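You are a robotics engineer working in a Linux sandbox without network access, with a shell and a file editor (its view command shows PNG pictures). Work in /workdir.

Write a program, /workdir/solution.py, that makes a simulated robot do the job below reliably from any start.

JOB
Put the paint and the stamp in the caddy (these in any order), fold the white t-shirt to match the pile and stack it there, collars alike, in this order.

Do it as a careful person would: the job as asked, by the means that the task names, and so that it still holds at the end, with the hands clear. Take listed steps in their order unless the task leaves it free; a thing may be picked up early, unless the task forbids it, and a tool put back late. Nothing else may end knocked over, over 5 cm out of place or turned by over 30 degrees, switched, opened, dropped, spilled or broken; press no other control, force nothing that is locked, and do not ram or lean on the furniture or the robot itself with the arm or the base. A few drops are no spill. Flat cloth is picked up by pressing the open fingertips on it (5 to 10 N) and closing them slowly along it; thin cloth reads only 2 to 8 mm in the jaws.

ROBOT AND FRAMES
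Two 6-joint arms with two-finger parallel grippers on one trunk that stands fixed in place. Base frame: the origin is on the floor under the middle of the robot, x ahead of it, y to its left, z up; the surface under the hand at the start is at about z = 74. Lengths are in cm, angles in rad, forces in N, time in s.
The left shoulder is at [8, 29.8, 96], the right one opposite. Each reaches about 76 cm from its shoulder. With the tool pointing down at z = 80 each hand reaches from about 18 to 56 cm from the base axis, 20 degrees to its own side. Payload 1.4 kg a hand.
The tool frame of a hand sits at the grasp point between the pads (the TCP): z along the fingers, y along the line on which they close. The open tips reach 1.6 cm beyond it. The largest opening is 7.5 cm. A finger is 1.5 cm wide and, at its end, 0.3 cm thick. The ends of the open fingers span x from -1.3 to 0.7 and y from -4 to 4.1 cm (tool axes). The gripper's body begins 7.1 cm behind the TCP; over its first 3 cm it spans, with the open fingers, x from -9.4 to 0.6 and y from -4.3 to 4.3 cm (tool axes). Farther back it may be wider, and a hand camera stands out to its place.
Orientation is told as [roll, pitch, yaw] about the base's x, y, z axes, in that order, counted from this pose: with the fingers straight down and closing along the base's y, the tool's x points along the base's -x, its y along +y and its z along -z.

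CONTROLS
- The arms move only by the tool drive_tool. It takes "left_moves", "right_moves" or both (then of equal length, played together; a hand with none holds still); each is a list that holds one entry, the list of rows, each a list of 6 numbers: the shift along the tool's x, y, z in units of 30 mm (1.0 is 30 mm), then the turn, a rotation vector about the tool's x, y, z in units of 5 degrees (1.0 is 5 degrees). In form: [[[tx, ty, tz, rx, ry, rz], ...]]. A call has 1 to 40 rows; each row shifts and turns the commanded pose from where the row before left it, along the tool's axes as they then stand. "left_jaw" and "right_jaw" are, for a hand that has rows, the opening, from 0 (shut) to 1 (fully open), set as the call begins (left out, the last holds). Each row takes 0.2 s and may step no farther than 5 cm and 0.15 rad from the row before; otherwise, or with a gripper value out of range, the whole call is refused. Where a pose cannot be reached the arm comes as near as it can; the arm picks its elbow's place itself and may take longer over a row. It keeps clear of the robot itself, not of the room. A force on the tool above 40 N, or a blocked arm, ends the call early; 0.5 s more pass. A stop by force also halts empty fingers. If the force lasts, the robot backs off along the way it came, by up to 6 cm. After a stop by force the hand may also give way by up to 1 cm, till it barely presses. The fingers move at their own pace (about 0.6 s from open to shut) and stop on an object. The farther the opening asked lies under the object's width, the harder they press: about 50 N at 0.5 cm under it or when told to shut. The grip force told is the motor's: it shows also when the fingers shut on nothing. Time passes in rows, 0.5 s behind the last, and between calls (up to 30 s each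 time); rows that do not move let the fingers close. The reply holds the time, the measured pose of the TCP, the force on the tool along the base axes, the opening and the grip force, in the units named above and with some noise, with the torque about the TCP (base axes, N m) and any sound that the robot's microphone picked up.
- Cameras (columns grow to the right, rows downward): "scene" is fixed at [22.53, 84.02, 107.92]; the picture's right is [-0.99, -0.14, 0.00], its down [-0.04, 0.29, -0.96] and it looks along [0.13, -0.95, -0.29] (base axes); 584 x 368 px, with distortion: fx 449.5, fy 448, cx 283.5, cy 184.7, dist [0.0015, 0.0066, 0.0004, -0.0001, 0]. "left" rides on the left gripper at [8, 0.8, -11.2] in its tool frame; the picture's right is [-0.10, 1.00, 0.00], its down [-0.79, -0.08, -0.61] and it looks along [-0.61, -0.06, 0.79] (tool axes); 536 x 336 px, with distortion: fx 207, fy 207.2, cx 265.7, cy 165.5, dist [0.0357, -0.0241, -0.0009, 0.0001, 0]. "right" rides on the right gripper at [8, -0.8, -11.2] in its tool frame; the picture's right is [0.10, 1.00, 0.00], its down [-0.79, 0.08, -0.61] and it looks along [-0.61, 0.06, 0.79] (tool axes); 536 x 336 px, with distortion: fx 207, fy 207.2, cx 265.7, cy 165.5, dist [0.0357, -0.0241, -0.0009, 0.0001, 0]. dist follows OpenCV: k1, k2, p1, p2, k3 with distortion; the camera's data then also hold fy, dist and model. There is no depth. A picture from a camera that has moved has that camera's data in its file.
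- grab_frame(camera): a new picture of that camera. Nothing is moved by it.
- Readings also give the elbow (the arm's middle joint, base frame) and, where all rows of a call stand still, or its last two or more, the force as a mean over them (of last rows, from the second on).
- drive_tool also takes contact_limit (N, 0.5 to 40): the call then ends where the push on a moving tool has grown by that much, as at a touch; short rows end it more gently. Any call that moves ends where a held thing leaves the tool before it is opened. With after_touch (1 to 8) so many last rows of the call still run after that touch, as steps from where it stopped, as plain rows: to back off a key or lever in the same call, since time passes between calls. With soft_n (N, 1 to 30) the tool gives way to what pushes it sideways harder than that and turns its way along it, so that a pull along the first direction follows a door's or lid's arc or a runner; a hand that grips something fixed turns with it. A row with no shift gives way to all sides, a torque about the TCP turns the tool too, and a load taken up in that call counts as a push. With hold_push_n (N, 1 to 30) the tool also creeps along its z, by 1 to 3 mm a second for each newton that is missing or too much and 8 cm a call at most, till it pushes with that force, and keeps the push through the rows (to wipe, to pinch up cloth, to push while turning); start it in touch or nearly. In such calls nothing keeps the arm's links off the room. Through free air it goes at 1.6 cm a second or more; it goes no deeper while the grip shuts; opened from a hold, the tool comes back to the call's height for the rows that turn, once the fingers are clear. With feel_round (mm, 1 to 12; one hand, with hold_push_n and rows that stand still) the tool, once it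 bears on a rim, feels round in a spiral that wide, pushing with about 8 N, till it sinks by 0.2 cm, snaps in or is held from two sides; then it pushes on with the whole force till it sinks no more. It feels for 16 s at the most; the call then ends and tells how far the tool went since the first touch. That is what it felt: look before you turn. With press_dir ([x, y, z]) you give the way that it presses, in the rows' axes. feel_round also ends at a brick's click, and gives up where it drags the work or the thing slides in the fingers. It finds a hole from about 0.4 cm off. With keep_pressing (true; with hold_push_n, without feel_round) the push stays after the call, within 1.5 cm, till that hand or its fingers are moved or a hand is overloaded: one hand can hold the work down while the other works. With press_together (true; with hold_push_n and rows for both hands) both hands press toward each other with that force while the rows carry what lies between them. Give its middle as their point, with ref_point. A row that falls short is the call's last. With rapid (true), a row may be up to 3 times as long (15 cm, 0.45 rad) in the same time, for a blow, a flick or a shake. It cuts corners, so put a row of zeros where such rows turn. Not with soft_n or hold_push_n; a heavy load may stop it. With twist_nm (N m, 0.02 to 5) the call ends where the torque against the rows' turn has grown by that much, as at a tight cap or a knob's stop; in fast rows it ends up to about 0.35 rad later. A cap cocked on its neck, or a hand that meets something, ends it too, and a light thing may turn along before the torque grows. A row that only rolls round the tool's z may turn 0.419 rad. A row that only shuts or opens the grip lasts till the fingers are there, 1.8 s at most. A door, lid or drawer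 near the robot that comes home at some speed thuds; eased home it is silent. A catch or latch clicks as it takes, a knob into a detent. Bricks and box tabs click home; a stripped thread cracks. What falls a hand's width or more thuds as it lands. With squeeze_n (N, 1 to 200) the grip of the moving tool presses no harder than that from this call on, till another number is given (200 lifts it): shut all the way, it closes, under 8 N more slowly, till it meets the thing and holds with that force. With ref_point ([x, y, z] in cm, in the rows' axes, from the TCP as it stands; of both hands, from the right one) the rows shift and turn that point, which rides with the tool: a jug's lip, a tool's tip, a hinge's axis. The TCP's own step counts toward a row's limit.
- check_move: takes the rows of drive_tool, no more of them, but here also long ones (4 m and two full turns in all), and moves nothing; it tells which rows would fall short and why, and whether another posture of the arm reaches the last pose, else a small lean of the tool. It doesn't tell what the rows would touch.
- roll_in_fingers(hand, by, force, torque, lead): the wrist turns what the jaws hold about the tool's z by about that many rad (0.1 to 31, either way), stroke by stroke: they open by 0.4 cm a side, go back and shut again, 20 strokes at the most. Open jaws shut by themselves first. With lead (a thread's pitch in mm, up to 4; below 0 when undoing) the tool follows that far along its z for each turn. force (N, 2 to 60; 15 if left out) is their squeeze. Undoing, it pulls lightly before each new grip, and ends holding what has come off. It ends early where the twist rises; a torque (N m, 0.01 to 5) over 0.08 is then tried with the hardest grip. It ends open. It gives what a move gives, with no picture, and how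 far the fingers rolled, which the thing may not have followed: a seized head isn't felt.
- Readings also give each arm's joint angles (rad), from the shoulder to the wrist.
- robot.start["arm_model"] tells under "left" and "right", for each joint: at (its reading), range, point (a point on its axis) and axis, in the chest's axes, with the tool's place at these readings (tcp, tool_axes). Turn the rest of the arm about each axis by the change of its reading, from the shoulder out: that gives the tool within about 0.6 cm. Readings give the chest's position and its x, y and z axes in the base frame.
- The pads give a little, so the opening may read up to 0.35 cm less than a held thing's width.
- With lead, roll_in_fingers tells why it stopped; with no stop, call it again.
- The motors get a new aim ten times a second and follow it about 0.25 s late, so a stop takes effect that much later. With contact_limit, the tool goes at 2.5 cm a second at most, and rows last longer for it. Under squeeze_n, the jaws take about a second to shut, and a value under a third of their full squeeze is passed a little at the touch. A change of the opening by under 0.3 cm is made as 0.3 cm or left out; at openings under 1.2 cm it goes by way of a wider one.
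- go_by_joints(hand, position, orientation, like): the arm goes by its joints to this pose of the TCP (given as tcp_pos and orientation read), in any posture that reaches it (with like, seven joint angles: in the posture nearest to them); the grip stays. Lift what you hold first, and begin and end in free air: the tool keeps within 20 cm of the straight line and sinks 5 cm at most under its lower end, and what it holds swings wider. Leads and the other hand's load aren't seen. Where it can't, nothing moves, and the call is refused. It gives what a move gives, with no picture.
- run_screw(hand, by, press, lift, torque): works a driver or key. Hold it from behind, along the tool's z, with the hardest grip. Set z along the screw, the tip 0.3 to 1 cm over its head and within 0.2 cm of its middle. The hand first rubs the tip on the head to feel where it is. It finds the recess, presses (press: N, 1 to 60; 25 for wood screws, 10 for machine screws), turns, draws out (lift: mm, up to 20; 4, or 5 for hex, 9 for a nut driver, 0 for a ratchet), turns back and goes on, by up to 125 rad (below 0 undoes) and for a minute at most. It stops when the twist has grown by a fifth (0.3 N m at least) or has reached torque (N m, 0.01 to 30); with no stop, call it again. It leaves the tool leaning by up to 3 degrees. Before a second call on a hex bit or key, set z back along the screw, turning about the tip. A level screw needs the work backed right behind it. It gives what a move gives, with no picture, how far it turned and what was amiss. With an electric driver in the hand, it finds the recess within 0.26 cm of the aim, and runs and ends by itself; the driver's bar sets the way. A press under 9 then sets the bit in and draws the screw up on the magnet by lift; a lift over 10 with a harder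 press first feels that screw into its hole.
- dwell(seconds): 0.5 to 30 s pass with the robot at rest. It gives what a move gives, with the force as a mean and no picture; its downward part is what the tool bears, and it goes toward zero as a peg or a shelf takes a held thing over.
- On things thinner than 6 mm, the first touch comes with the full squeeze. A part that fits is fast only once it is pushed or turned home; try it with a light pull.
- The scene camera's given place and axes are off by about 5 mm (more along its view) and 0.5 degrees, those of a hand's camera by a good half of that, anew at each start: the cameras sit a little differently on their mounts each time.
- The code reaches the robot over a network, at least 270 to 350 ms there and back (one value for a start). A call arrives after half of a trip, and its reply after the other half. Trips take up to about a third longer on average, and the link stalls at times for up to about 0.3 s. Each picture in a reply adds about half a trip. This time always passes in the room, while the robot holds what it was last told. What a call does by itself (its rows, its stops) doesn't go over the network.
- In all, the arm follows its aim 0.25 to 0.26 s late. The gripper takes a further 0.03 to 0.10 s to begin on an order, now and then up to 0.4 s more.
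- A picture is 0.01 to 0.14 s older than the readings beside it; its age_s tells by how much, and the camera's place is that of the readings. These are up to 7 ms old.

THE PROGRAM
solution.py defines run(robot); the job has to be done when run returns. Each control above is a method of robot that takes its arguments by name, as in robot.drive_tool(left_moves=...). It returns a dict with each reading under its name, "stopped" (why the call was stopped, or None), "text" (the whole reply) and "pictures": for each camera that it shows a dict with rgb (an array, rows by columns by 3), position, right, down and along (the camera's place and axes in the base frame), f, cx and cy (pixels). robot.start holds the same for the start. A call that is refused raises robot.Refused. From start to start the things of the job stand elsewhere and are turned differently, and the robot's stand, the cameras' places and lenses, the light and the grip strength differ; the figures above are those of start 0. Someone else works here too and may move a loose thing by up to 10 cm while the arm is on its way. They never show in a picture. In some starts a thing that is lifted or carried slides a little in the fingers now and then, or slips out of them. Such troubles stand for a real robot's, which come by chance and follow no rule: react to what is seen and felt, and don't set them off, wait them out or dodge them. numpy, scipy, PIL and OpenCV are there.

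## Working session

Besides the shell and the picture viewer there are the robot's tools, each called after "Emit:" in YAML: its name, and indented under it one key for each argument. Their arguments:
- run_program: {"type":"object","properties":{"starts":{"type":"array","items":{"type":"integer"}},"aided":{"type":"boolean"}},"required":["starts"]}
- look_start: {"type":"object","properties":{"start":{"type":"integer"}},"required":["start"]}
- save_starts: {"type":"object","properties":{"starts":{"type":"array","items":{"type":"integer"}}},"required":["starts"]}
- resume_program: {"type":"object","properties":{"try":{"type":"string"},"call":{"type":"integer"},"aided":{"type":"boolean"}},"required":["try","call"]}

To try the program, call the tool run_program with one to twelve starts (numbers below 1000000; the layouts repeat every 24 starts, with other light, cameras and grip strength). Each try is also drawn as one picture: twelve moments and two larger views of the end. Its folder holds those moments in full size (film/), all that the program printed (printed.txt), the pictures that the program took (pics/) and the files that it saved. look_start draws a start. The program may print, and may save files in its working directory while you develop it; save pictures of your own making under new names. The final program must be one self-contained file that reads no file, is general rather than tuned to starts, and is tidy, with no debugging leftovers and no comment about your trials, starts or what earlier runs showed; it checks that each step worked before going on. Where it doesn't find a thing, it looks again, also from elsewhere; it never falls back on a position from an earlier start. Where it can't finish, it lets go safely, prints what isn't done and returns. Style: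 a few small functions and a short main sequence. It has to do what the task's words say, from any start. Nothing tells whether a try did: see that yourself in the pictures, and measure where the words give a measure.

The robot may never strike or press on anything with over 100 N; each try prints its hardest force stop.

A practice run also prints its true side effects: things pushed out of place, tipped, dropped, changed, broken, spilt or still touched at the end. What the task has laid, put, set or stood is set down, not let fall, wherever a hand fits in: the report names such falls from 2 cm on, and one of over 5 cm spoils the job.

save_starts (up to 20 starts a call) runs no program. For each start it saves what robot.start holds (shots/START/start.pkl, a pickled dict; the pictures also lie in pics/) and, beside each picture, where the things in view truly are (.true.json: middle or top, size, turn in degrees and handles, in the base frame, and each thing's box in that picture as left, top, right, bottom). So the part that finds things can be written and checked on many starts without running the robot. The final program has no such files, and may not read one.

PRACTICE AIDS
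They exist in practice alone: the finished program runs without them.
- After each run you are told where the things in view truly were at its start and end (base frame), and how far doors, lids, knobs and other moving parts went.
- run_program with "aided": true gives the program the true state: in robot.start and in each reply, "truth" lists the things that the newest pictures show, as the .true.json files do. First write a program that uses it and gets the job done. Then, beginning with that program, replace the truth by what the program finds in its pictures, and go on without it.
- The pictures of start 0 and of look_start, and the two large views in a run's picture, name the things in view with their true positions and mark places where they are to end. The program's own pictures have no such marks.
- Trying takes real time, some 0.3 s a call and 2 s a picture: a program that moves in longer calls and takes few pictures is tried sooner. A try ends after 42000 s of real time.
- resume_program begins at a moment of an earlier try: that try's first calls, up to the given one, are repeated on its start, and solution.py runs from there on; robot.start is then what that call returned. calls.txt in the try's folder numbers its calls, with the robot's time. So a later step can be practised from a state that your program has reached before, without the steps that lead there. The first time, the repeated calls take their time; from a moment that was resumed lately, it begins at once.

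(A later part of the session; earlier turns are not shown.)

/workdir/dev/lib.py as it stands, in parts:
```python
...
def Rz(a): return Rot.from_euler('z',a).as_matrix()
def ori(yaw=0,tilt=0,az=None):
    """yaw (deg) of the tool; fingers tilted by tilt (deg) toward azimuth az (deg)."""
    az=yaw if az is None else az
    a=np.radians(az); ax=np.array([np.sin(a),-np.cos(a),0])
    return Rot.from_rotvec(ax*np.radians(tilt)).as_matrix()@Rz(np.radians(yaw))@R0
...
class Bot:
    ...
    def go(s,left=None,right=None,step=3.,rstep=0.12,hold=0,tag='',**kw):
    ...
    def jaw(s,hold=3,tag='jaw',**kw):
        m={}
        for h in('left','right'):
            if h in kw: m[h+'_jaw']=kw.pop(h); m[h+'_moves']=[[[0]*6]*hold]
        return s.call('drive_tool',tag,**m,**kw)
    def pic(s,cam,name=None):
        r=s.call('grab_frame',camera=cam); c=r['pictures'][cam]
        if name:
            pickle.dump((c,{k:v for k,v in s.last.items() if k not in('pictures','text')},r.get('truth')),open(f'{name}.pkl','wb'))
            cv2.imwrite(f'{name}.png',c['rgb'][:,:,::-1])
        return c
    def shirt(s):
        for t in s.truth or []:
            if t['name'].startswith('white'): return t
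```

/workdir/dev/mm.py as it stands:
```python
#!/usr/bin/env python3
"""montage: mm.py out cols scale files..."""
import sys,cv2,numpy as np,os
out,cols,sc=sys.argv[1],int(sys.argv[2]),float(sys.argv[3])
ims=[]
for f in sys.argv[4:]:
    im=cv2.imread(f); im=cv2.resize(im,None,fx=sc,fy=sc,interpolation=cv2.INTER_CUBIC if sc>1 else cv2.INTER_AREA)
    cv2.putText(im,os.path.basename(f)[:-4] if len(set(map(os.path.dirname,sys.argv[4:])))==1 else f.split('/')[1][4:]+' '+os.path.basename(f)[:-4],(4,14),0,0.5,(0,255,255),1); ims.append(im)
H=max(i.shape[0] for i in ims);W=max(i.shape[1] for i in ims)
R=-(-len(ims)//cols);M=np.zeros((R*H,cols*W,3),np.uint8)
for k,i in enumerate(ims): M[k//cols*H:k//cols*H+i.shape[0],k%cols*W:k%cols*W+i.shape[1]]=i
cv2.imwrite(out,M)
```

Emit:
run_program:
  starts: [0]
  aided: true

```text
start 0: the program ran to its end; ended at 36 s after 22 calls; force stops 0; side effects: dot tee is still touched; picture: runs/005_start0/film.png
truly, at the start (base frame, cm): paint middle [44.8, 23.9, 78.7], turned 163.0 degrees; caddy top [38.0, 33.5, 74.4], turned -90.0 degrees; stamp middle [54.6, 10.1, 77.1], turned -127.0 degrees; white t-shirt middle [32.8, -11.3, 76.2], its own corners (two of the hem, then the upper outer ends) [[27.3, -12.0, 74.3], [33.4, -10.9, 74.2], [34.0, -18.2, 74.1], [32.2, 1.0, 74.2]], the middle of its top edge [38.3, -9.4, 74.2], 22% lying open; caddy middle [38.0, 33.5, 75.7], turned -90.0 degrees; folded yellow t-shirt middle [44.7, -33.7, 77.1], turned -68.0 degrees; folded yellow t-shirt middle [45.6, -32.9, 75.0], turned -71.0 degrees
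truly, at the end (base frame, cm): paint middle [44.8, 23.9, 78.7], turned 163.0 degrees; caddy top [38.0, 33.5, 74.4], turned -90.0 degrees; stamp middle [54.6, 10.1, 77.1], turned -127.0 degrees; white t-shirt middle [43.5, -4.0, 118.5], its own corners (two of the hem, then the upper outer ends) [[40.0, -8.1, 114.0], [40.3, -3.0, 108.4], [47.8, -7.0, 101.9], [37.6, -1.6, 111.7]], the middle of its top edge [46.5, 0.4, 109.8], 13% lying open; caddy middle [38.0, 33.5, 75.7], turned -90.0 degrees
#1  t=2.9 | l [30.08, 39.95, 99.85] [0.002, -0.171, -0.002] F[3.8, 0.6, 1.9] op7.5 g0.1 | r [38.05, -11.03, 92.18] [-0.002, -0.005, 0.351] F[-4.5, -3.5, -0.8] op7.5 g0.1 
  !! unreachable right [ 39. -11.  85.] (array([ 0.48,  1.23,  0.58,  1.76,  0.06, -0.12]), np.float64(-0.2281101104006522))
#3  t=5.0 | r [38.45, -10.85, 87.06] [-0.005, 0.293, 0.353] F[-6.9, -5.4, -0.4] op7.5 g0.2  right hand out of reach, approached as far as the arm can: row 3 (row 3: joint 4 at its end (1 is at the shoulder); short by 0.4 cm and 0.035 rad)
#5  t=9.2 | r [33.11, -11.29, 87.94] [0.005, -0.002, 1.904] F[3.5, 2.7, 1.1] op7.5 g0.2 
#7  t=15.8 | r [34.93, -4.92, 87.87] [-0.002, 0.007, -1.031] F[4.4, 3.0, 0.4] op7.5 g0.0 
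#9  t=19.6 | r [33.01, -0.06, 82.19] [-0.002, -0.001, 0.337] F[-2.9, -3.6, -0.5] op7.5 g0.0 
#11  t=21.4 | r [32.69, -0.91, 76.8] [0.005, -0.014, 0.355] F[0.9, 1.9, 4.1] op7.5 g0.2 
#13  t=23.5 | r [32.66, -0.91, 77.06] [0.01, -0.01, 0.354] F[-0.5, 0.1, 0.8] op7.5 g0.1 stopped in row 4 (right hand): the force on the tool changed by as much as was asked; the commanded pose now lies on the row's line, as far along as the tool got stopped in row 4 (right hand): the force on the tool changed by as much as was asked; the commanded pose now lies on the row's line, as far along as the tool got
#15 jaw t=27.7 | r [32.79, -0.88, 76.77] [0.009, -0.017, 0.356] F[-2.1, -3.0, 8.8] op0.5 g50.1 
#18  t=31.0 | r [32.73, -5.07, 92.61] [-0.005, 0.012, 0.344] F[-4.2, -3.2, -2.2] op0.5 g50.3 
#21  t=35.6 | r [39.71, -5.23, 130.14] [0.005, -1.206, 0.349] F[-3.5, -2.6, -6.6] op0.5 g49.9 
{'name': 'white t-shirt', 'centre': [43.2, -4.0, 118.4], 'corners': [[36.3, -2.0, 112.9], [38.4, -12.3, 116.9], [51.6, -1.4, 107.1], [47.9, 5.1, 114.2]], 'top_z': 133.4, 'own_corners': [[39.6, -8.2, 114.1], [39.6, -3.0, 108.5], [46.5, -6.8, 101.8], [37.3, -1.5, 111.8]], 'lies_open': 0.13, 'neck': [45.8, 0.4, 109.7]}
174.61458253860474
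```

```bash
cd /workdir; R=$(ls -d runs/* | tail -1); dev/mm.py dev/v.png 3 1 $R/[ab]?.png
```

```text
(no output)
```

View /workdir/dev/v.png

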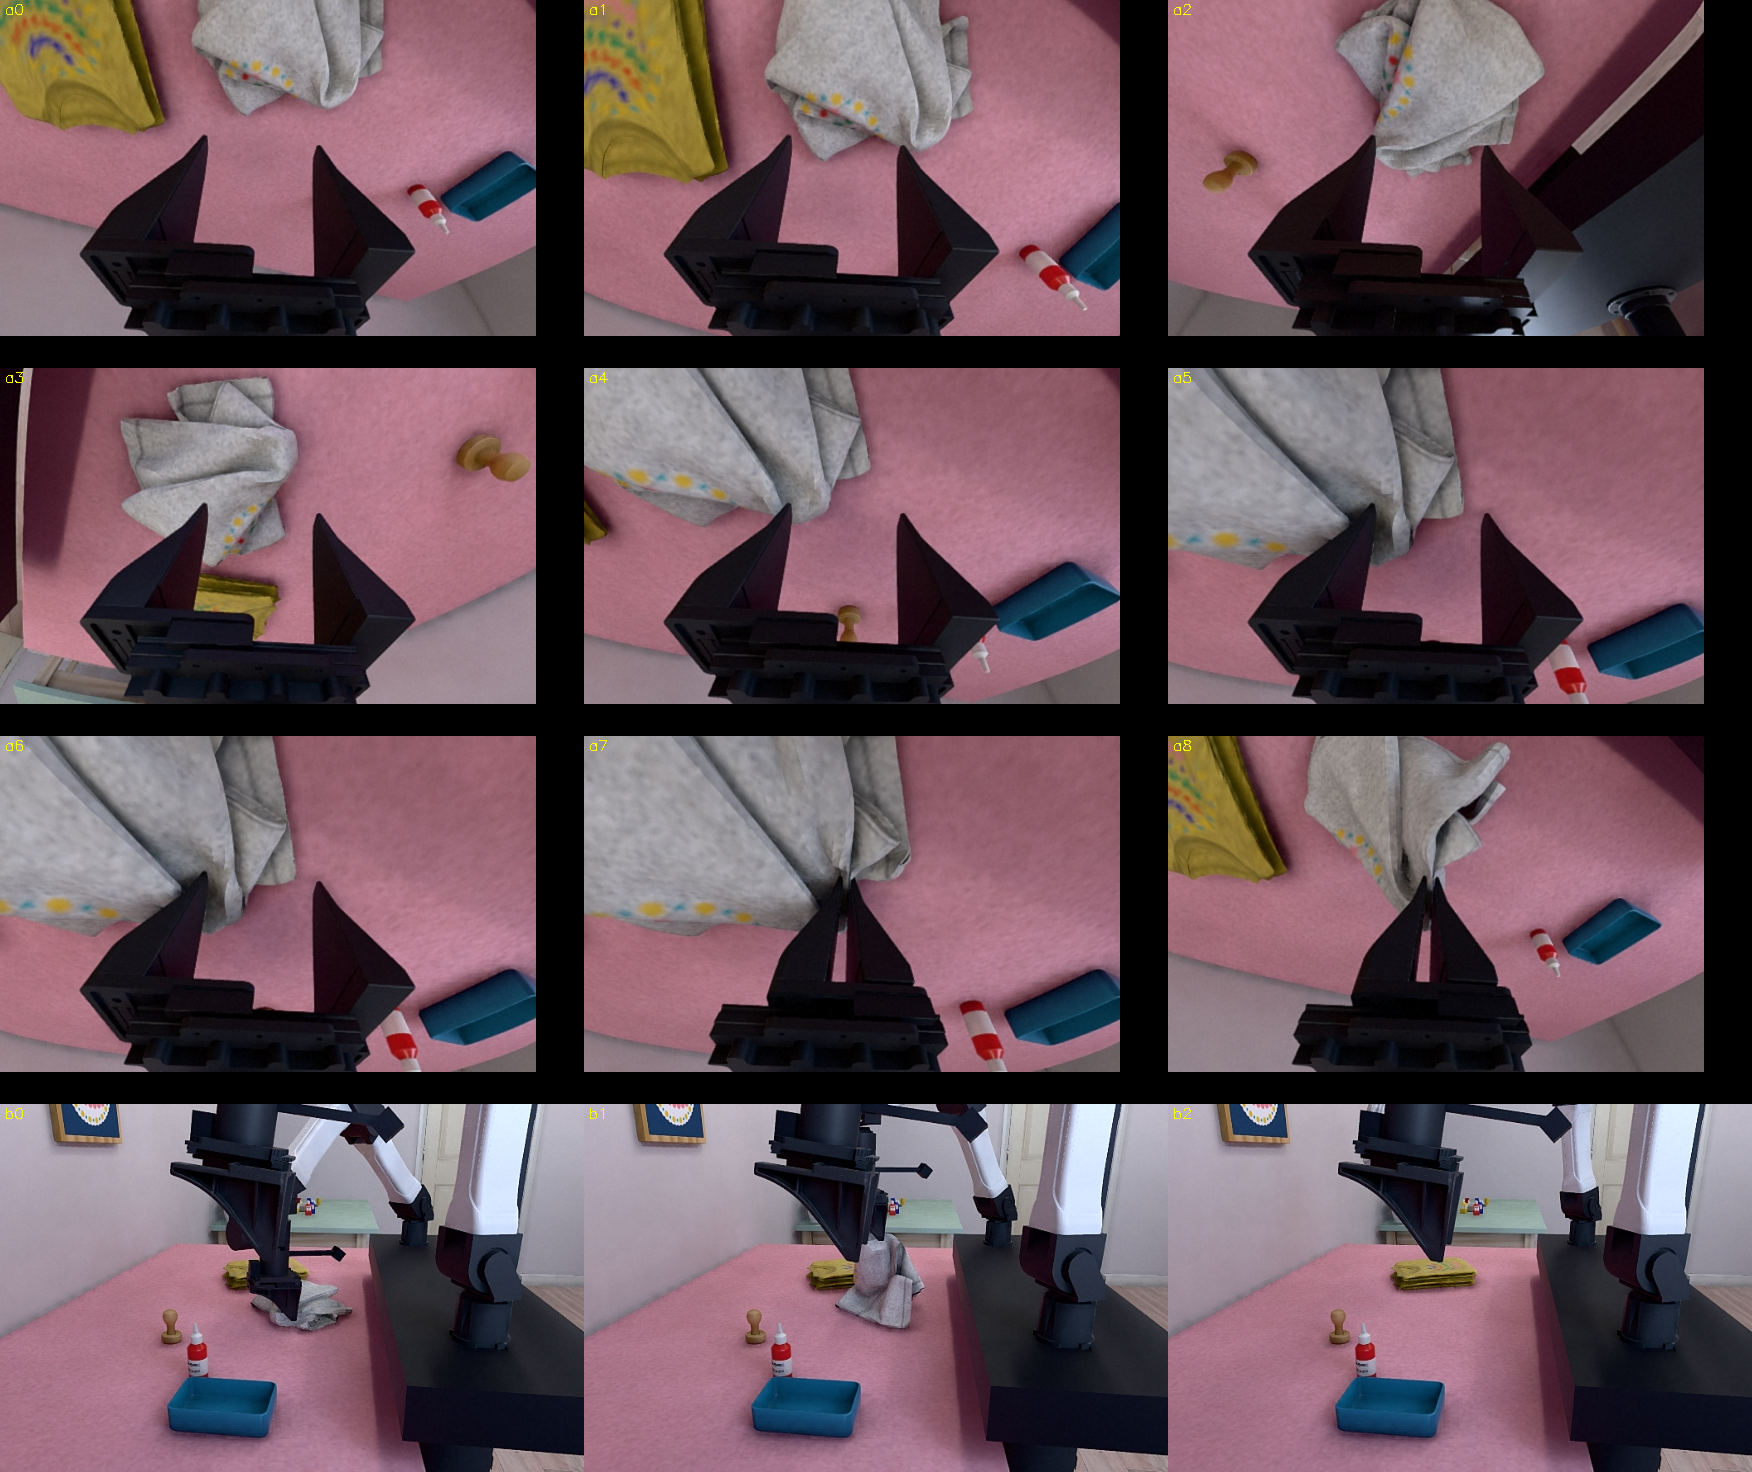

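View /workdir/runs/005_start0/film.png

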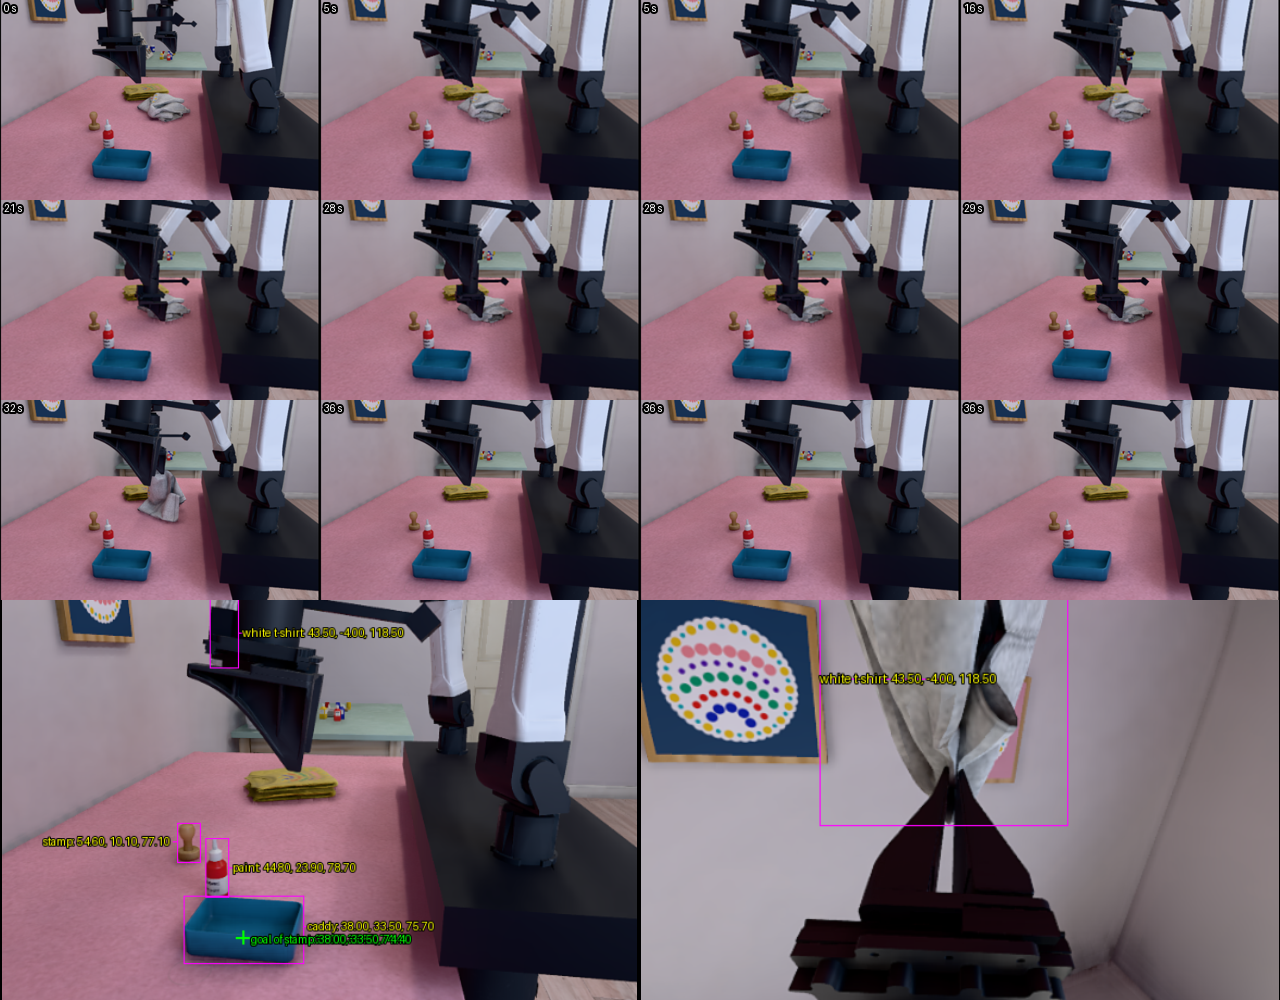

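```bash
cd /workdir; ls -l --time-style=full-iso runs/005_start0/*.png | awk '{print $7,$9}' | sort; which gcc cc g++ clang tcc as ld rustc go node; python3 -c "
import pkgutil; print([m.name for m in pkgutil.iter_modules() if 'site-packages' in str(m.module_finder)])"; lscpu | grep -E 'Model name|Flags' | cut -c1-900
```

```text
00:00:00.000000000 runs/005_start0/film.png
21:19:47.003117940 runs/005_start0/a0.png
21:19:49.483118059 runs/005_start0/a1.png
21:19:53.503118251 runs/005_start0/a2.png
21:19:59.379118532 runs/005_start0/a3.png
21:20:02.935118702 runs/005_start0/a4.png
21:20:11.675119120 runs/005_start0/a5.png
21:20:31.423120064 runs/005_start0/a6.png
21:21:16.163122203 runs/005_start0/a7.png
21:21:23.103122535 runs/005_start0/b0.png
21:21:54.419124032 runs/005_start0/a8.png
21:22:00.411124318 runs/005_start0/b1.png
21:22:38.319126130 runs/005_start0/b2.png
['OpenGL', 'PIL', 'absl', 'etils', 'fsspec', 'glfw', 'importlib_resources', 'mujoco', 'numpy', 'scipy', 'typing_extensions', 'zipp']which: no gcc in (/usr/local/sbin:/usr/local/bin:/usr/sbin:/usr/bin:/sbin:/bin)
which: no cc in (/usr/local/sbin:/usr/local/bin:/usr/sbin:/usr/bin:/sbin:/bin)
which: no g++ in (/usr/local/sbin:/usr/local/bin:/usr/sbin:/usr/bin:/sbin:/bin)
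which: no clang in (/usr/local/sbin:/usr/local/bin:/usr/sbin:/usr/bin:/sbin:/bin)
which: no tcc in (/usr/local/sbin:/usr/local/bin:/usr/sbin:/usr/bin:/sbin:/bin)
which: no as in (/usr/local/sbin:/usr/local/bin:/usr/sbin:/usr/bin:/sbin:/bin)
which: no ld in (/usr/local/sbin:/usr/local/bin:/usr/sbin:/usr/bin:/sbin:/bin)
which: no rustc in (/usr/local/sbin:/usr/local/bin:/usr/sbin:/usr/bin:/sbin:/bin)
which: no go in (/usr/local/sbin:/usr/local/bin:/usr/sbin:/usr/bin:/sbin:/bin)
which: no node in (/usr/local/sbin:/usr/local/bin:/usr/sbin:/usr/bin:/sbin:/bin)
bash: lscpu: command not found
```

```bash
cd /workdir; cat > solution.py <<'E'
import sys; sys.path.insert(0,'/workdir/dev')
from lib import *
def run(robot):
    print('begin',time.strftime('%X'))
    b=Bot(robot); b.truth=robot.start['truth']
    S=b.shirt(); c=np.array(S['centre']); n=np.array(S['neck'])-c; a=np.degrees(np.arctan2(n[1],n[0]))
    def H(x,y,z): return np.array([c[0],c[1],0])+Rz(np.radians(a))@np.array([x,y,z])
    b.go(left=([25,45,100],ori(0,10)))
    k=0
    for yaw in (0,70,130,-60):
        d=Rz(np.radians(yaw))@np.array([1,0,0])
        b.go(right=(H(0,0,86)+d*5,ori(yaw)),step=4.5,rstep=0.14); b.pic('right',f'h{k}'); k+=1
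    b.go(right=([30,-20,95],ori(0)),step=4.5,rstep=0.14)
    b.go(right=([25,-42,97],ori(0)),left=([30,20,97],ori(0)),step=4.5,rstep=0.14)
    for yaw in (-90,-140,-40):
        d=Rz(np.radians(yaw))@np.array([1,0,0])
        b.go(left=(H(0,5,85)-d*0,ori(yaw)),step=4.5,rstep=0.14); b.pic('left',f'h{k}'); k+=1
    b.go(left=(H(2,10,95),ori(-20)))
    b.go(left=(H(2.5,10.5,80),ori(a-90)))
    b.pic('left','g0')
    b.go(left=(H(2.5,10.5,73),ori(a-90)),contact_limit=8,step=1)
    b.pic('left','g1')
    b.jaw(left=0,hold=3,hold_push_n=7)
    b.pic('left','g2')
    b.go(left=[(H(2.5,12,90),ori(-40,10)),([45,5,140],ori(-30,80))],right=([22,-25,112],ori(40,70)),step=4.5) if 0 else None
    b.go(left=[(H(2.5,12,90),ori(-40,10)),([48,8,138],ori(-30,80))],right=[([25,-42,100],ori(0,20)),([32,-22,112],ori(40,90))],step=4.5,rstep=0.14)
    b.pic('left','g3');b.pic('right','g4');b.pic('scene','g5');print(b.shirt())
    print('end',time.strftime('%X'))
E
```

```text
(no output)
```

Emit:
run_program:
  starts: [0,12,18,20]
  aided: true

```text
start 0: the program ran to its end; ended at 50 s after 28 calls; force stops 0; side effects: dot tee is still touched; picture: runs/006_start0/film.png
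truly, at the start (base frame, cm): paint middle [44.8, 23.9, 78.7], turned 163.0 degrees; caddy top [38.0, 33.5, 74.4], turned -90.0 degrees; stamp middle [54.6, 10.1, 77.1], turned -127.0 degrees; white t-shirt middle [32.8, -11.3, 76.2], its own corners (two of the hem, then the upper outer ends) [[27.3, -12.0, 74.3], [33.4, -10.9, 74.2], [34.0, -18.2, 74.1], [32.2, 1.0, 74.2]], the middle of its top edge [38.3, -9.4, 74.2], 22% lying open; caddy middle [38.0, 33.5, 75.7], turned -90.0 degrees; folded yellow t-shirt middle [44.7, -33.7, 77.1], turned -68.0 degrees; folded yellow t-shirt middle [45.6, -32.9, 75.0], turned -71.0 degrees
truly, at the end (base frame, cm): paint middle [44.8, 23.9, 78.7], turned 163.0 degrees; stamp middle [54.6, 10.1, 77.1], turned -127.0 degrees; white t-shirt middle [49.4, 3.5, 128.0], its own corners (two of the hem, then the upper outer ends) [[45.4, 2.5, 124.0], [48.7, 3.4, 118.1], [51.9, -2.6, 112.5], [46.9, 6.4, 130.4]], the middle of its top edge [54.9, 6.3, 117.4], 12% lying open; folded yellow t-shirt middle [44.7, -33.7, 77.1], turned -68.0 degrees; folded yellow t-shirt middle [45.6, -32.9, 75.0], turned -71.0 degrees
 g0.1 
#2  t=4.5 | r [37.68, -11.39, 86.1] [0.002, 0.001, -0.003] F[2.8, 2.0, 0.0] op7.5 g0.1 
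#4  t=7.8 | r [34.6, -6.68, 85.68] [0.001, 0.007, 1.216] F[-4.1, -3.5, -0.1] op7.5 g0.1 
#6  t=10.8 | r [29.7, -7.45, 86.1] [0.0, 0.002, 2.272] F[1.6, 2.0, -0.9] op7.5 g0.1 
#8  t=13.3 | r [30.68, -8.93, 86.11] [-0.004, 0.005, 2.88] F[-1.9, -0.7, -0.4] op7.5 g0.0  right hand out of reach, approached as far as the arm can: row 5 (row 5: joint 6 at its end (1 is at the shoulder); short by 0.4 cm and 0.07 rad)
#10  t=19.0 | r [30.07, -19.89, 94.87] [0.0, -0.002, 0.005] F[-2.5, -0.3, 0.0] op7.5 g0.0 
#11  t=21.0 | l [29.84, 20.48, 97.07] [-0.003, -0.009, 0.0] F[-2.8, 2.1, -1.7] op7.5 g0.0 | r [24.99, -42.19, 97.08] [-0.01, 0.002, -0.007] F[-2.7, 2.0, -2.0] op7.5 g0.1 
#12  t=24.3 | l [31.39, -6.71, 85.64] [0.003, -0.007, -1.564] F[2.7, -5.5, 1.0] op7.5 g0.0 
#14  t=27.2 | l [31.09, -6.62, 84.54] [-0.014, 0.0, -2.445] F[3.3, -3.9, 0.2] op7.5 g0.1 
#16  t=31.1 | l [31.0, -6.85, 85.24] [-0.005, -0.007, -0.716] F[3.0, -5.4, 1.0] op7.5 g0.0 
#18  t=33.4 | l [31.35, -1.42, 94.7] [0.002, -0.005, -0.347] F[4.3, -4.8, 1.8] op7.5 g0.1 
#19  t=35.8 | l [31.88, -0.26, 80.7] [0.004, 0.0, -1.217] F[-0.8, 0.7, 0.9] op7.5 g0.0 
#21  t=39.7 | l [31.83, -0.43, 76.2] [0.0, 0.0, -1.239] F[3.6, -3.6, 0.7] op7.5 g0.1 stopped in row 7 (left hand): the force on the tool changed by as much as was asked; the commanded pose now lies on the row's line, as far along as the tool got stopped in row 7 (left hand): the force on the tool changed by as much as was asked; the commanded pose now lies on the row's line, as far along as the tool got
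#23 jaw t=43.3 | l [31.45, -0.54, 75.84] [-0.016, 0.002, -1.241] F[-2.0, 1.5, 8.7] op0.76 g32.2 
  !! unreachable left [ 48.   8. 138.] (array([-0.46,  0.42,  0.24,  1.09, -0.06, -0.01]), np.float64(-0.18370943252148067))
#25  t=48.1 | l [45.59, 7.11, 130.97] [0.088, -1.259, -0.63] F[-2.2, 1.6, -3.6] op0.7 g29.3 | r [31.41, -23.68, 110.99] [0.296, -1.468, 0.349] F[0.5, -1.6, 2.3] op7.5 g0.0  left hand out of reach, approached as far as the arm can: row 16 (row 16: the arm can't take that pose from this posture; short by 1.2 cm and 0.017 rad)
{'name': 'white t-shirt', 'centre': [49.3, 3.5, 127.9], 'corners': [[43.6, 7.8, 134.3], [45.8, -4.4, 119.5], [58.3, 1.9, 116.7], [55.2, 9.5, 123.4]], 'top_z': 137.8, 'own_corners': [[45.3, 2.5, 124.0], [48.5, 3.5, 118.1], [51.1, -2.2, 112.4], [46.9, 6.4, 130.4]], 'lies_open': 0.12, 'neck': [54.7, 6.3, 117.4]}
end 21:33:00

start 12: the program ran to its end; ended at 53 s after 28 calls; force stops 0; side effects: dot tee is still touched; picture: runs/006_start12/film.png
truly, at the start (base frame, cm): paint middle [65.0, 15.7, 78.7], turned -5.0 degrees; caddy top [43.0, 38.5, 74.4], turned -90.0 degrees; stamp middle [36.9, 18.7, 77.1], turned -9.0 degrees; white t-shirt middle [44.1, -4.0, 76.2], its own corners (two of the hem, then the upper outer ends) [[39.3, -6.8, 74.3], [44.4, -3.4, 74.2], [48.0, -9.8, 74.1], [38.5, 7.0, 74.2]], the middle of its top edge [48.3, 0.0, 74.2], 22% lying open; folded yellow t-shirt middle [38.3, -27.7, 77.1], turned -110.0 degrees; folded yellow t-shirt middle [39.3, -27.4, 75.0], turned -113.0 degrees; caddy middle [43.0, 38.5, 75.7], turned -90.0 degrees
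truly, at the end (base frame, cm): paint middle [65.0, 15.7, 78.7], turned -5.0 degrees; caddy top [43.0, 38.5, 74.4], turned -90.0 degrees; stamp middle [36.9, 18.7, 77.1], turned -9.0 degrees; white t-shirt middle [50.2, 2.9, 125.9], its own corners (two of the hem, then the upper outer ends) [[47.5, 1.6, 122.1], [48.6, 3.3, 116.4], [51.9, -2.5, 110.3], [48.3, 6.0, 128.5]], the middle of its top edge [55.1, 7.0, 115.4], 12% lying open; folded yellow t-shirt middle [38.3, -27.7, 77.1], turned -110.0 degrees; folded yellow t-shirt middle [39.3, -27.4, 75.0], turned -113.0 degrees
 op7.49 g0.0  right hand out of reach, approached as far as the arm can: row 1 (row 1: joint 4 at its end (1 is at the shoulder); short by 0.5 cm and 0.052 rad)
#6  t=11.4 | r [40.73, -0.23, 85.9] [0.007, -0.005, 2.266] F[4.0, 4.3, -0.3] op7.49 g0.0 
#8  t=13.8 | r [41.52, -1.5, 85.9] [0.01, -0.007, 2.81] F[-4.2, -4.2, -0.5] op7.49 g0.1  right hand out of reach, approached as far as the arm can: row 5 (row 5: joint 6 at its end (1 is at the shoulder); short by 0.5 cm and 0.14 rad)
#10  t=19.5 | r [30.43, -20.06, 95.02] [0.002, -0.009, 0.014] F[2.8, 1.1, 1.2] op7.49 g0.1 
#11  t=21.5 | l [29.85, 20.01, 97.14] [-0.014, -0.004, -0.005] F[-4.4, 2.0, -3.3] op7.49 g0.1 | r [24.4, -41.98, 96.89] [-0.009, 0.005, -0.014] F[-2.6, 1.9, -2.1] op7.49 g0.1 
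#12  t=24.9 | l [40.95, -0.18, 85.13] [0.005, 0.003, -1.564] F[-6.0, 7.2, -0.8] op7.49 g0.0 
#14  t=27.8 | l [40.57, -0.37, 84.58] [-0.016, 0.002, -2.442] F[-1.5, 1.5, -0.3] op7.49 g0.0 
#16  t=31.9 | l [40.54, -0.55, 85.16] [-0.002, -0.007, -0.716] F[-5.5, 4.2, -0.5] op7.49 g0.1 
#18  t=34.1 | l [38.73, 4.43, 94.65] [0.0, -0.002, -0.345] F[-1.8, 1.6, -1.6] op7.49 g0.1 
#19  t=36.0 | l [38.77, 5.72, 80.65] [0.0, -0.007, -0.799] F[0.2, -0.2, 1.1] op7.49 g0.0 
#21  t=40.2 | l [38.68, 5.36, 76.45] [-0.004, 0.0, -0.808] F[0.5, 0.2, 1.6] op7.49 g0.2 stopped in row 7 (left hand): the force on the tool changed by as much as was asked; the commanded pose now lies on the row's line, as far along as the tool got stopped in row 7 (left hand): the force on the tool changed by as much as was asked; the commanded pose now lies on the row's line, as far along as the tool got
#23 jaw t=47.1 | l [38.34, 4.98, 76.09] [-0.019, -0.004, -0.81] F[-0.1, -1.7, 9.3] op0.76 g22.5 
  !! unreachable left [ 48.   8. 138.] (array([-0.46,  0.42,  0.24,  1.09, -0.06, -0.01]), np.float64(-0.18370943252148067))
#25  t=51.4 | l [46.69, 7.01, 129.45] [0.094, -1.218, -0.64] F[-1.8, 1.1, -2.3] op0.68 g19.7 | r [31.46, -23.99, 110.95] [0.29, -1.454, 0.348] F[0.3, -0.9, 3.4] op7.49 g0.1  left hand out of reach, approached as far as the arm can: row 14 (row 14: the arm can't take that pose from this posture; short by 1.3 cm and 0.035 rad)
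{'name': 'white t-shirt', 'centre': [50.3, 3.0, 125.9], 'corners': [[45.0, 7.4, 132.4], [43.4, -3.2, 122.4], [59.8, 0.6, 114.8], [55.8, 9.5, 120.9]], 'top_z': 135.9, 'own_corners': [[47.6, 1.6, 122.1], [48.8, 3.5, 116.4], [52.3, -2.3, 110.3], [48.3, 6.0, 128.5]], 'lies_open': 0.12, 'neck': [55.0, 6.9, 115.3]}
end 21:33:26

start 18: the program ran to its end; ended at 48 s after 28 calls; force stops 0; side effects: dot tee is still touched; picture: runs/006_start18/film.png
truly, at the start (base frame, cm): paint middle [23.2, 18.1, 78.7], turned 2.0 degrees; caddy top [41.9, 23.6, 74.4], turned -175.0 degrees; stamp middle [27.4, 25.4, 77.1], turned -175.0 degrees; white t-shirt middle [37.0, -1.7, 76.2], its own corners (two of the hem, then the upper outer ends) [[32.0, -4.1, 74.3], [37.4, -1.1, 74.2], [40.3, -7.8, 74.1], [32.4, 9.7, 74.2]], the middle of its top edge [41.5, 1.9, 74.2], 22% lying open; caddy middle [41.9, 23.6, 75.7], turned -175.0 degrees; folded yellow t-shirt middle [46.9, -21.7, 77.1], turned -106.0 degrees; folded yellow t-shirt middle [47.8, -21.6, 75.0], turned -109.0 degrees
truly, at the end (base frame, cm): paint middle [23.2, 18.1, 78.7], turned 2.0 degrees; stamp middle [27.4, 25.4, 77.1], turned -175.0 degrees; white t-shirt middle [48.1, 2.6, 131.1], its own corners (two of the hem, then the upper outer ends) [[46.4, 1.1, 127.4], [49.1, 2.3, 122.9], [49.7, -3.4, 118.3], [45.7, 7.4, 129.5]], the middle of its top edge [52.6, 4.2, 121.3], 12% lying open; folded yellow t-shirt middle [46.9, -21.7, 77.1], turned -106.0 degrees; folded yellow t-shirt middle [47.8, -21.6, 75.0], turned -109.0 degrees
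r [42.06, -1.75, 85.87] [-0.002, -0.007, 0.004] F[-6.2, -5.0, -1.4] op7.49 g0.0 
#4  t=7.0 | r [40.23, 4.58, 86.07] [-0.026, -0.082, 1.213] F[-5.9, -6.2, -2.8] op7.49 g0.1 
#6  t=10.0 | r [32.52, 0.85, 86.8] [0.08, 0.007, 2.264] F[0.0, 0.1, 0.5] op7.49 g0.1 
#8  t=12.6 | r [33.7, -1.2, 86.27] [0.085, -0.02, 2.909] F[0.3, 2.6, -0.1] op7.49 g0.1  right hand out of reach, approached as far as the arm can: row 6 (row 6: joint 6 at its end (1 is at the shoulder); short by 0.4 cm and 0.122 rad)
#10  t=18.3 | r [31.34, -19.79, 94.99] [0.005, -0.002, 0.066] F[2.7, 1.5, 1.0] op7.49 g0.0 
#11  t=20.4 | l [30.05, 19.97, 97.35] [-0.007, -0.007, -0.005] F[0.7, 0.9, 0.2] op7.49 g0.1 | r [24.6, -42.0, 96.82] [-0.002, 0.007, -0.007] F[-1.0, -0.3, -1.8] op7.49 g0.0 
#12  t=23.7 | l [33.73, 2.45, 84.93] [-0.007, 0.004, -1.56] F[-1.8, 2.8, 1.3] op7.49 g0.1 
#14  t=26.5 | l [34.12, 1.96, 84.74] [0.002, -0.002, -2.449] F[0.9, -0.8, 0.6] op7.49 g0.1 
#16  t=30.4 | l [33.69, 2.07, 85.17] [0.0, -0.009, -0.71] F[2.3, -1.8, 0.5] op7.49 g0.1 
#18  t=32.6 | l [32.18, 7.39, 94.66] [0.005, 0.008, -0.348] F[1.1, -1.1, -0.3] op7.49 g0.1 
#19  t=34.5 | l [32.87, 7.96, 80.68] [0.0, -0.011, -0.878] F[0.0, -0.7, 1.4] op7.49 g0.0 
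#21  t=38.5 | l [32.51, 8.04, 76.24] [0.002, -0.005, -0.896] F[-0.2, 0.8, 0.5] op7.49 g0.0 stopped in row 7 (left hand): the force on the tool changed by as much as was asked; the commanded pose now lies on the row's line, as far along as the tool got stopped in row 7 (left hand): the force on the tool changed by as much as was asked; the commanded pose now lies on the row's line, as far along as the tool got
#23 jaw t=42.0 | l [32.3, 7.8, 75.97] [-0.012, -0.005, -0.902] F[-1.4, -0.1, 8.5] op0.99 g58.9 
  !! unreachable left [ 48.   8. 138.] (array([-0.46,  0.42,  0.24,  1.09, -0.06, -0.01]), np.float64(-0.18370943252148067))
#25  t=46.4 | l [45.4, 7.36, 130.48] [0.08, -1.236, -0.641] F[-1.8, 0.7, -2.6] op0.92 g56.1 | r [31.53, -23.85, 111.06] [0.349, -1.463, 0.288] F[1.3, -2.3, 3.1] op7.49 g0.0  left hand out of reach, approached as far as the arm can: row 15 (row 15: the arm can't take that pose from this posture; short by 1.9 cm and 0.035 rad)
{'name': 'white t-shirt', 'centre': [48.1, 2.6, 131.1], 'corners': [[40.3, -0.1, 128.9], [44.6, -5.2, 126.0], [57.9, 1.1, 122.1], [50.1, 9.0, 136.1]], 'top_z': 138.9, 'own_corners': [[46.4, 1.1, 127.5], [49.1, 2.3, 122.9], [49.9, -3.7, 118.4], [45.7, 7.4, 129.5]], 'lies_open': 0.12, 'neck': [52.5, 4.2, 121.3]}
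end 21:33:06

start 20: the program ran to its end; ended at 52 s after 28 calls; force stops 0; side effects: dot tee is still touched; picture: runs/006_start20/film.png
truly, at the start (base frame, cm): paint middle [54.1, 24.9, 78.7], turned -90.0 degrees; caddy top [32.6, 29.1, 74.4], turned 80.0 degrees; stamp middle [29.6, 18.5, 77.1], turned -141.0 degrees; white t-shirt middle [43.7, -2.8, 76.2], its own corners (two of the hem, then the upper outer ends) [[38.6, -4.9, 74.3], [44.2, -2.3, 74.2], [46.7, -9.2, 74.1], [39.8, 8.8, 74.2]], the middle of its top edge [48.5, 0.5, 74.2], 22% lying open; caddy middle [32.6, 29.1, 75.7], turned 80.0 degrees; folded yellow t-shirt middle [28.5, -36.3, 77.1], turned -85.0 degrees; folded yellow t-shirt middle [29.7, -35.5, 75.0], turned -88.0 degrees
truly, at the end (base frame, cm): paint middle [54.1, 24.9, 78.7], turned -90.0 degrees; caddy top [32.6, 29.1, 74.4], turned 80.0 degrees; stamp middle [29.6, 18.5, 77.1], turned -141.0 degrees; white t-shirt middle [50.2, 3.7, 127.3], its own corners (two of the hem, then the upper outer ends) [[47.1, 2.4, 123.0], [49.5, 4.1, 118.1], [51.6, -2.3, 111.9], [47.6, 6.9, 129.7]], the middle of its top edge [54.7, 7.9, 116.8], 12% lying open
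, 1.2, -0.4] op7.49 g0.0  right hand out of reach, approached as far as the arm can: row 1 (row 1: joint 4 at its end (1 is at the shoulder); short by 0.3 cm and 0.07 rad)
#6  t=9.9 | r [40.46, 0.85, 86.02] [0.005, -0.002, 2.266] F[2.1, 1.5, 0.6] op7.49 g0.1 
#8  t=12.2 | r [41.35, -0.3, 85.97] [0.007, 0.0, 2.833] F[4.7, 5.8, 0.5] op7.49 g0.1  right hand out of reach, approached as far as the arm can: row 5 (row 5: joint 6 at its end (1 is at the shoulder); short by 0.5 cm and 0.122 rad)
#10  t=17.8 | r [30.43, -20.12, 95.06] [0.003, -0.005, 0.007] F[2.0, 0.2, 0.3] op7.49 g0.1 
#11  t=20.0 | l [30.06, 19.83, 97.37] [-0.009, -0.011, -0.007] F[-3.5, 1.7, -1.1] op7.49 g0.1 | r [24.43, -42.17, 97.05] [-0.007, 0.005, -0.012] F[-1.0, 0.8, -1.6] op7.49 g0.0 
#12  t=23.4 | l [40.97, 1.64, 84.84] [-0.003, -0.003, -1.56] F[2.6, -3.4, 0.6] op7.49 g0.0 
#14  t=26.2 | l [40.78, 1.26, 84.55] [-0.012, -0.003, -2.445] F[-0.8, 0.8, -0.1] op7.49 g0.1 
#16  t=30.2 | l [40.89, 1.09, 85.21] [0.0, -0.01, -0.711] F[7.0, -5.9, 0.0] op7.49 g0.2 
#18  t=32.5 | l [39.46, 6.59, 94.49] [0.009, 0.016, -0.351] F[-5.4, 2.9, -2.4] op7.49 g0.2 
#19  t=34.7 | l [40.46, 7.31, 81.1] [0.009, -0.019, -0.949] F[4.7, -2.6, -0.5] op7.49 g0.0 
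#21  t=38.8 | l [39.96, 7.25, 76.33] [0.0, -0.01, -0.969] F[1.1, -0.1, 0.6] op7.49 g0.2 stopped in row 8 (left hand): the force on the tool changed by as much as was asked; the commanded pose now lies on the row's line, as far along as the tool got stopped in row 8 (left hand): the force on the tool changed by as much as was asked; the commanded pose now lies on the row's line, as far along as the tool got
#23 jaw t=45.6 | l [39.8, 6.9, 76.07] [-0.01, -0.014, -0.967] F[-2.1, 0.7, 8.8] op0.77 g27.7 
  !! unreachable left [ 48.   8. 138.] (array([-0.46,  0.42,  0.24,  1.09, -0.06, -0.01]), np.float64(-0.18370943252148067))
#25  t=50.2 | l [46.81, 7.5, 130.81] [0.098, -1.269, -0.64] F[2.4, -0.6, 2.1] op0.7 g23.3 | r [31.88, -21.94, 112.02] [0.082, -1.564, 0.616] F[0.5, -0.7, 1.2] op7.49 g0.1  left hand out of reach, approached as far as the arm can: row 15 (row 15: the arm can't take that pose from this posture; short by 4.8 cm and 0.105 rad)
{'name': 'white t-shirt', 'centre': [50.3, 3.8, 127.3], 'corners': [[44.9, 8.1, 133.3], [46.0, -3.5, 119.0], [59.6, 2.2, 116.6], [55.6, 10.4, 123.9]], 'top_z': 137.2, 'own_corners': [[47.2, 2.4, 123.0], [49.7, 4.1, 118.1], [51.9, -2.3, 111.9], [47.6, 6.9, 129.7]], 'lies_open': 0.12, 'neck': [54.8, 7.9, 116.9]}
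end 21:33:35
```

```bash
cd /workdir; grep -E 'begin|end ' runs/00[6-9]*/printed.txt
```

```text
runs/006_start0/printed.txt:begin 21:29:33
runs/006_start0/printed.txt:#8  t=13.3 | r [30.68, -8.93, 86.11] [-0.004, 0.005, 2.88] F[-1.9, -0.7, -0.4] op7.5 g0.0  right hand out of reach, approached as far as the arm can: row 5 (row 5: joint 6 at its end (1 is at the shoulder); short by 0.4 cm and 0.07 rad)
runs/006_start0/printed.txt:end 21:33:00
runs/006_start12/printed.txt:begin 21:29:33
runs/006_start12/printed.txt:#2  t=5.0 | r [47.57, -6.97, 86.93] [0.005, -0.01, 0.0] F[-6.5, -4.1, -0.1] op7.49 g0.0  right hand out of reach, approached as far as the arm can: row 9 (row 9: joint 4 at its end (1 is at the shoulder); short by 3.3 cm and 0.0 rad)
runs/006_start12/printed.txt:#4  t=6.7 | r [47.43, -6.57, 86.56] [0.004, -0.012, 0.068] F[1.5, 1.1, 0.8] op7.49 g0.0  right hand out of reach, approached as far as the arm can: row 1 (row 1: joint 4 at its end (1 is at the shoulder); short by 0.5 cm and 0.052 rad)
runs/006_start12/printed.txt:#8  t=13.8 | r [41.52, -1.5, 85.9] [0.01, -0.007, 2.81] F[-4.2, -4.2, -0.5] op7.49 g0.1  right hand out of reach, approached as far as the arm can: row 5 (row 5: joint 6 at its end (1 is at the shoulder); short by 0.5 cm and 0.14 rad)
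runs/006_start12/printed.txt:end 21:33:26
runs/006_start18/printed.txt:begin 21:29:34
runs/006_start18/printed.txt:#8  t=12.6 | r [33.7, -1.2, 86.27] [0.085, -0.02, 2.909] F[0.3, 2.6, -0.1] op7.49 g0.1  right hand out of reach, approached as far as the arm can: row 6 (row 6: joint 6 at its end (1 is at the shoulder); short by 0.4 cm and 0.122 rad)
runs/006_start18/printed.txt:end 21:33:06
runs/006_start20/printed.txt:begin 21:29:33
runs/006_start20/printed.txt:#2  t=3.8 | r [44.02, -1.76, 87.96] [0.0, -0.009, 0.001] F[2.5, 1.5, -0.9] op7.49 g0.1  right hand out of reach, approached as far as the arm can: row 5 (row 5: joint 4 at its end (1 is at the shoulder); short by 1.1 cm and 0.0 rad)
runs/006_start20/printed.txt:#4  t=5.3 | r [44.0, -1.75, 87.84] [0.004, -0.01, 0.064] F[1.4, 1.2, -0.4] op7.49 g0.0  right hand out of reach, approached as far as the arm can: row 1 (row 1: joint 4 at its end (1 is at the shoulder); short by 0.3 cm and 0.07 rad)
runs/006_start20/printed.txt:#8  t=12.2 | r [41.35, -0.3, 85.97] [0.007, 0.0, 2.833] F[4.7, 5.8, 0.5] op7.49 g0.1  right hand out of reach, approached as far as the arm can: row 5 (row 5: joint 6 at its end (1 is at the shoulder); short by 0.5 cm and 0.122 rad)
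runs/006_start20/printed.txt:end 21:33:35
```

```bash
cd /workdir; R=runs/006_start0; dev/mm.py dev/v.png 3 1 $R/h[0124].png $R/h5.png $R/g[01234].png runs/006_start20/g4.png runs/006_start18/g4.png
```

```text
(no output)
```

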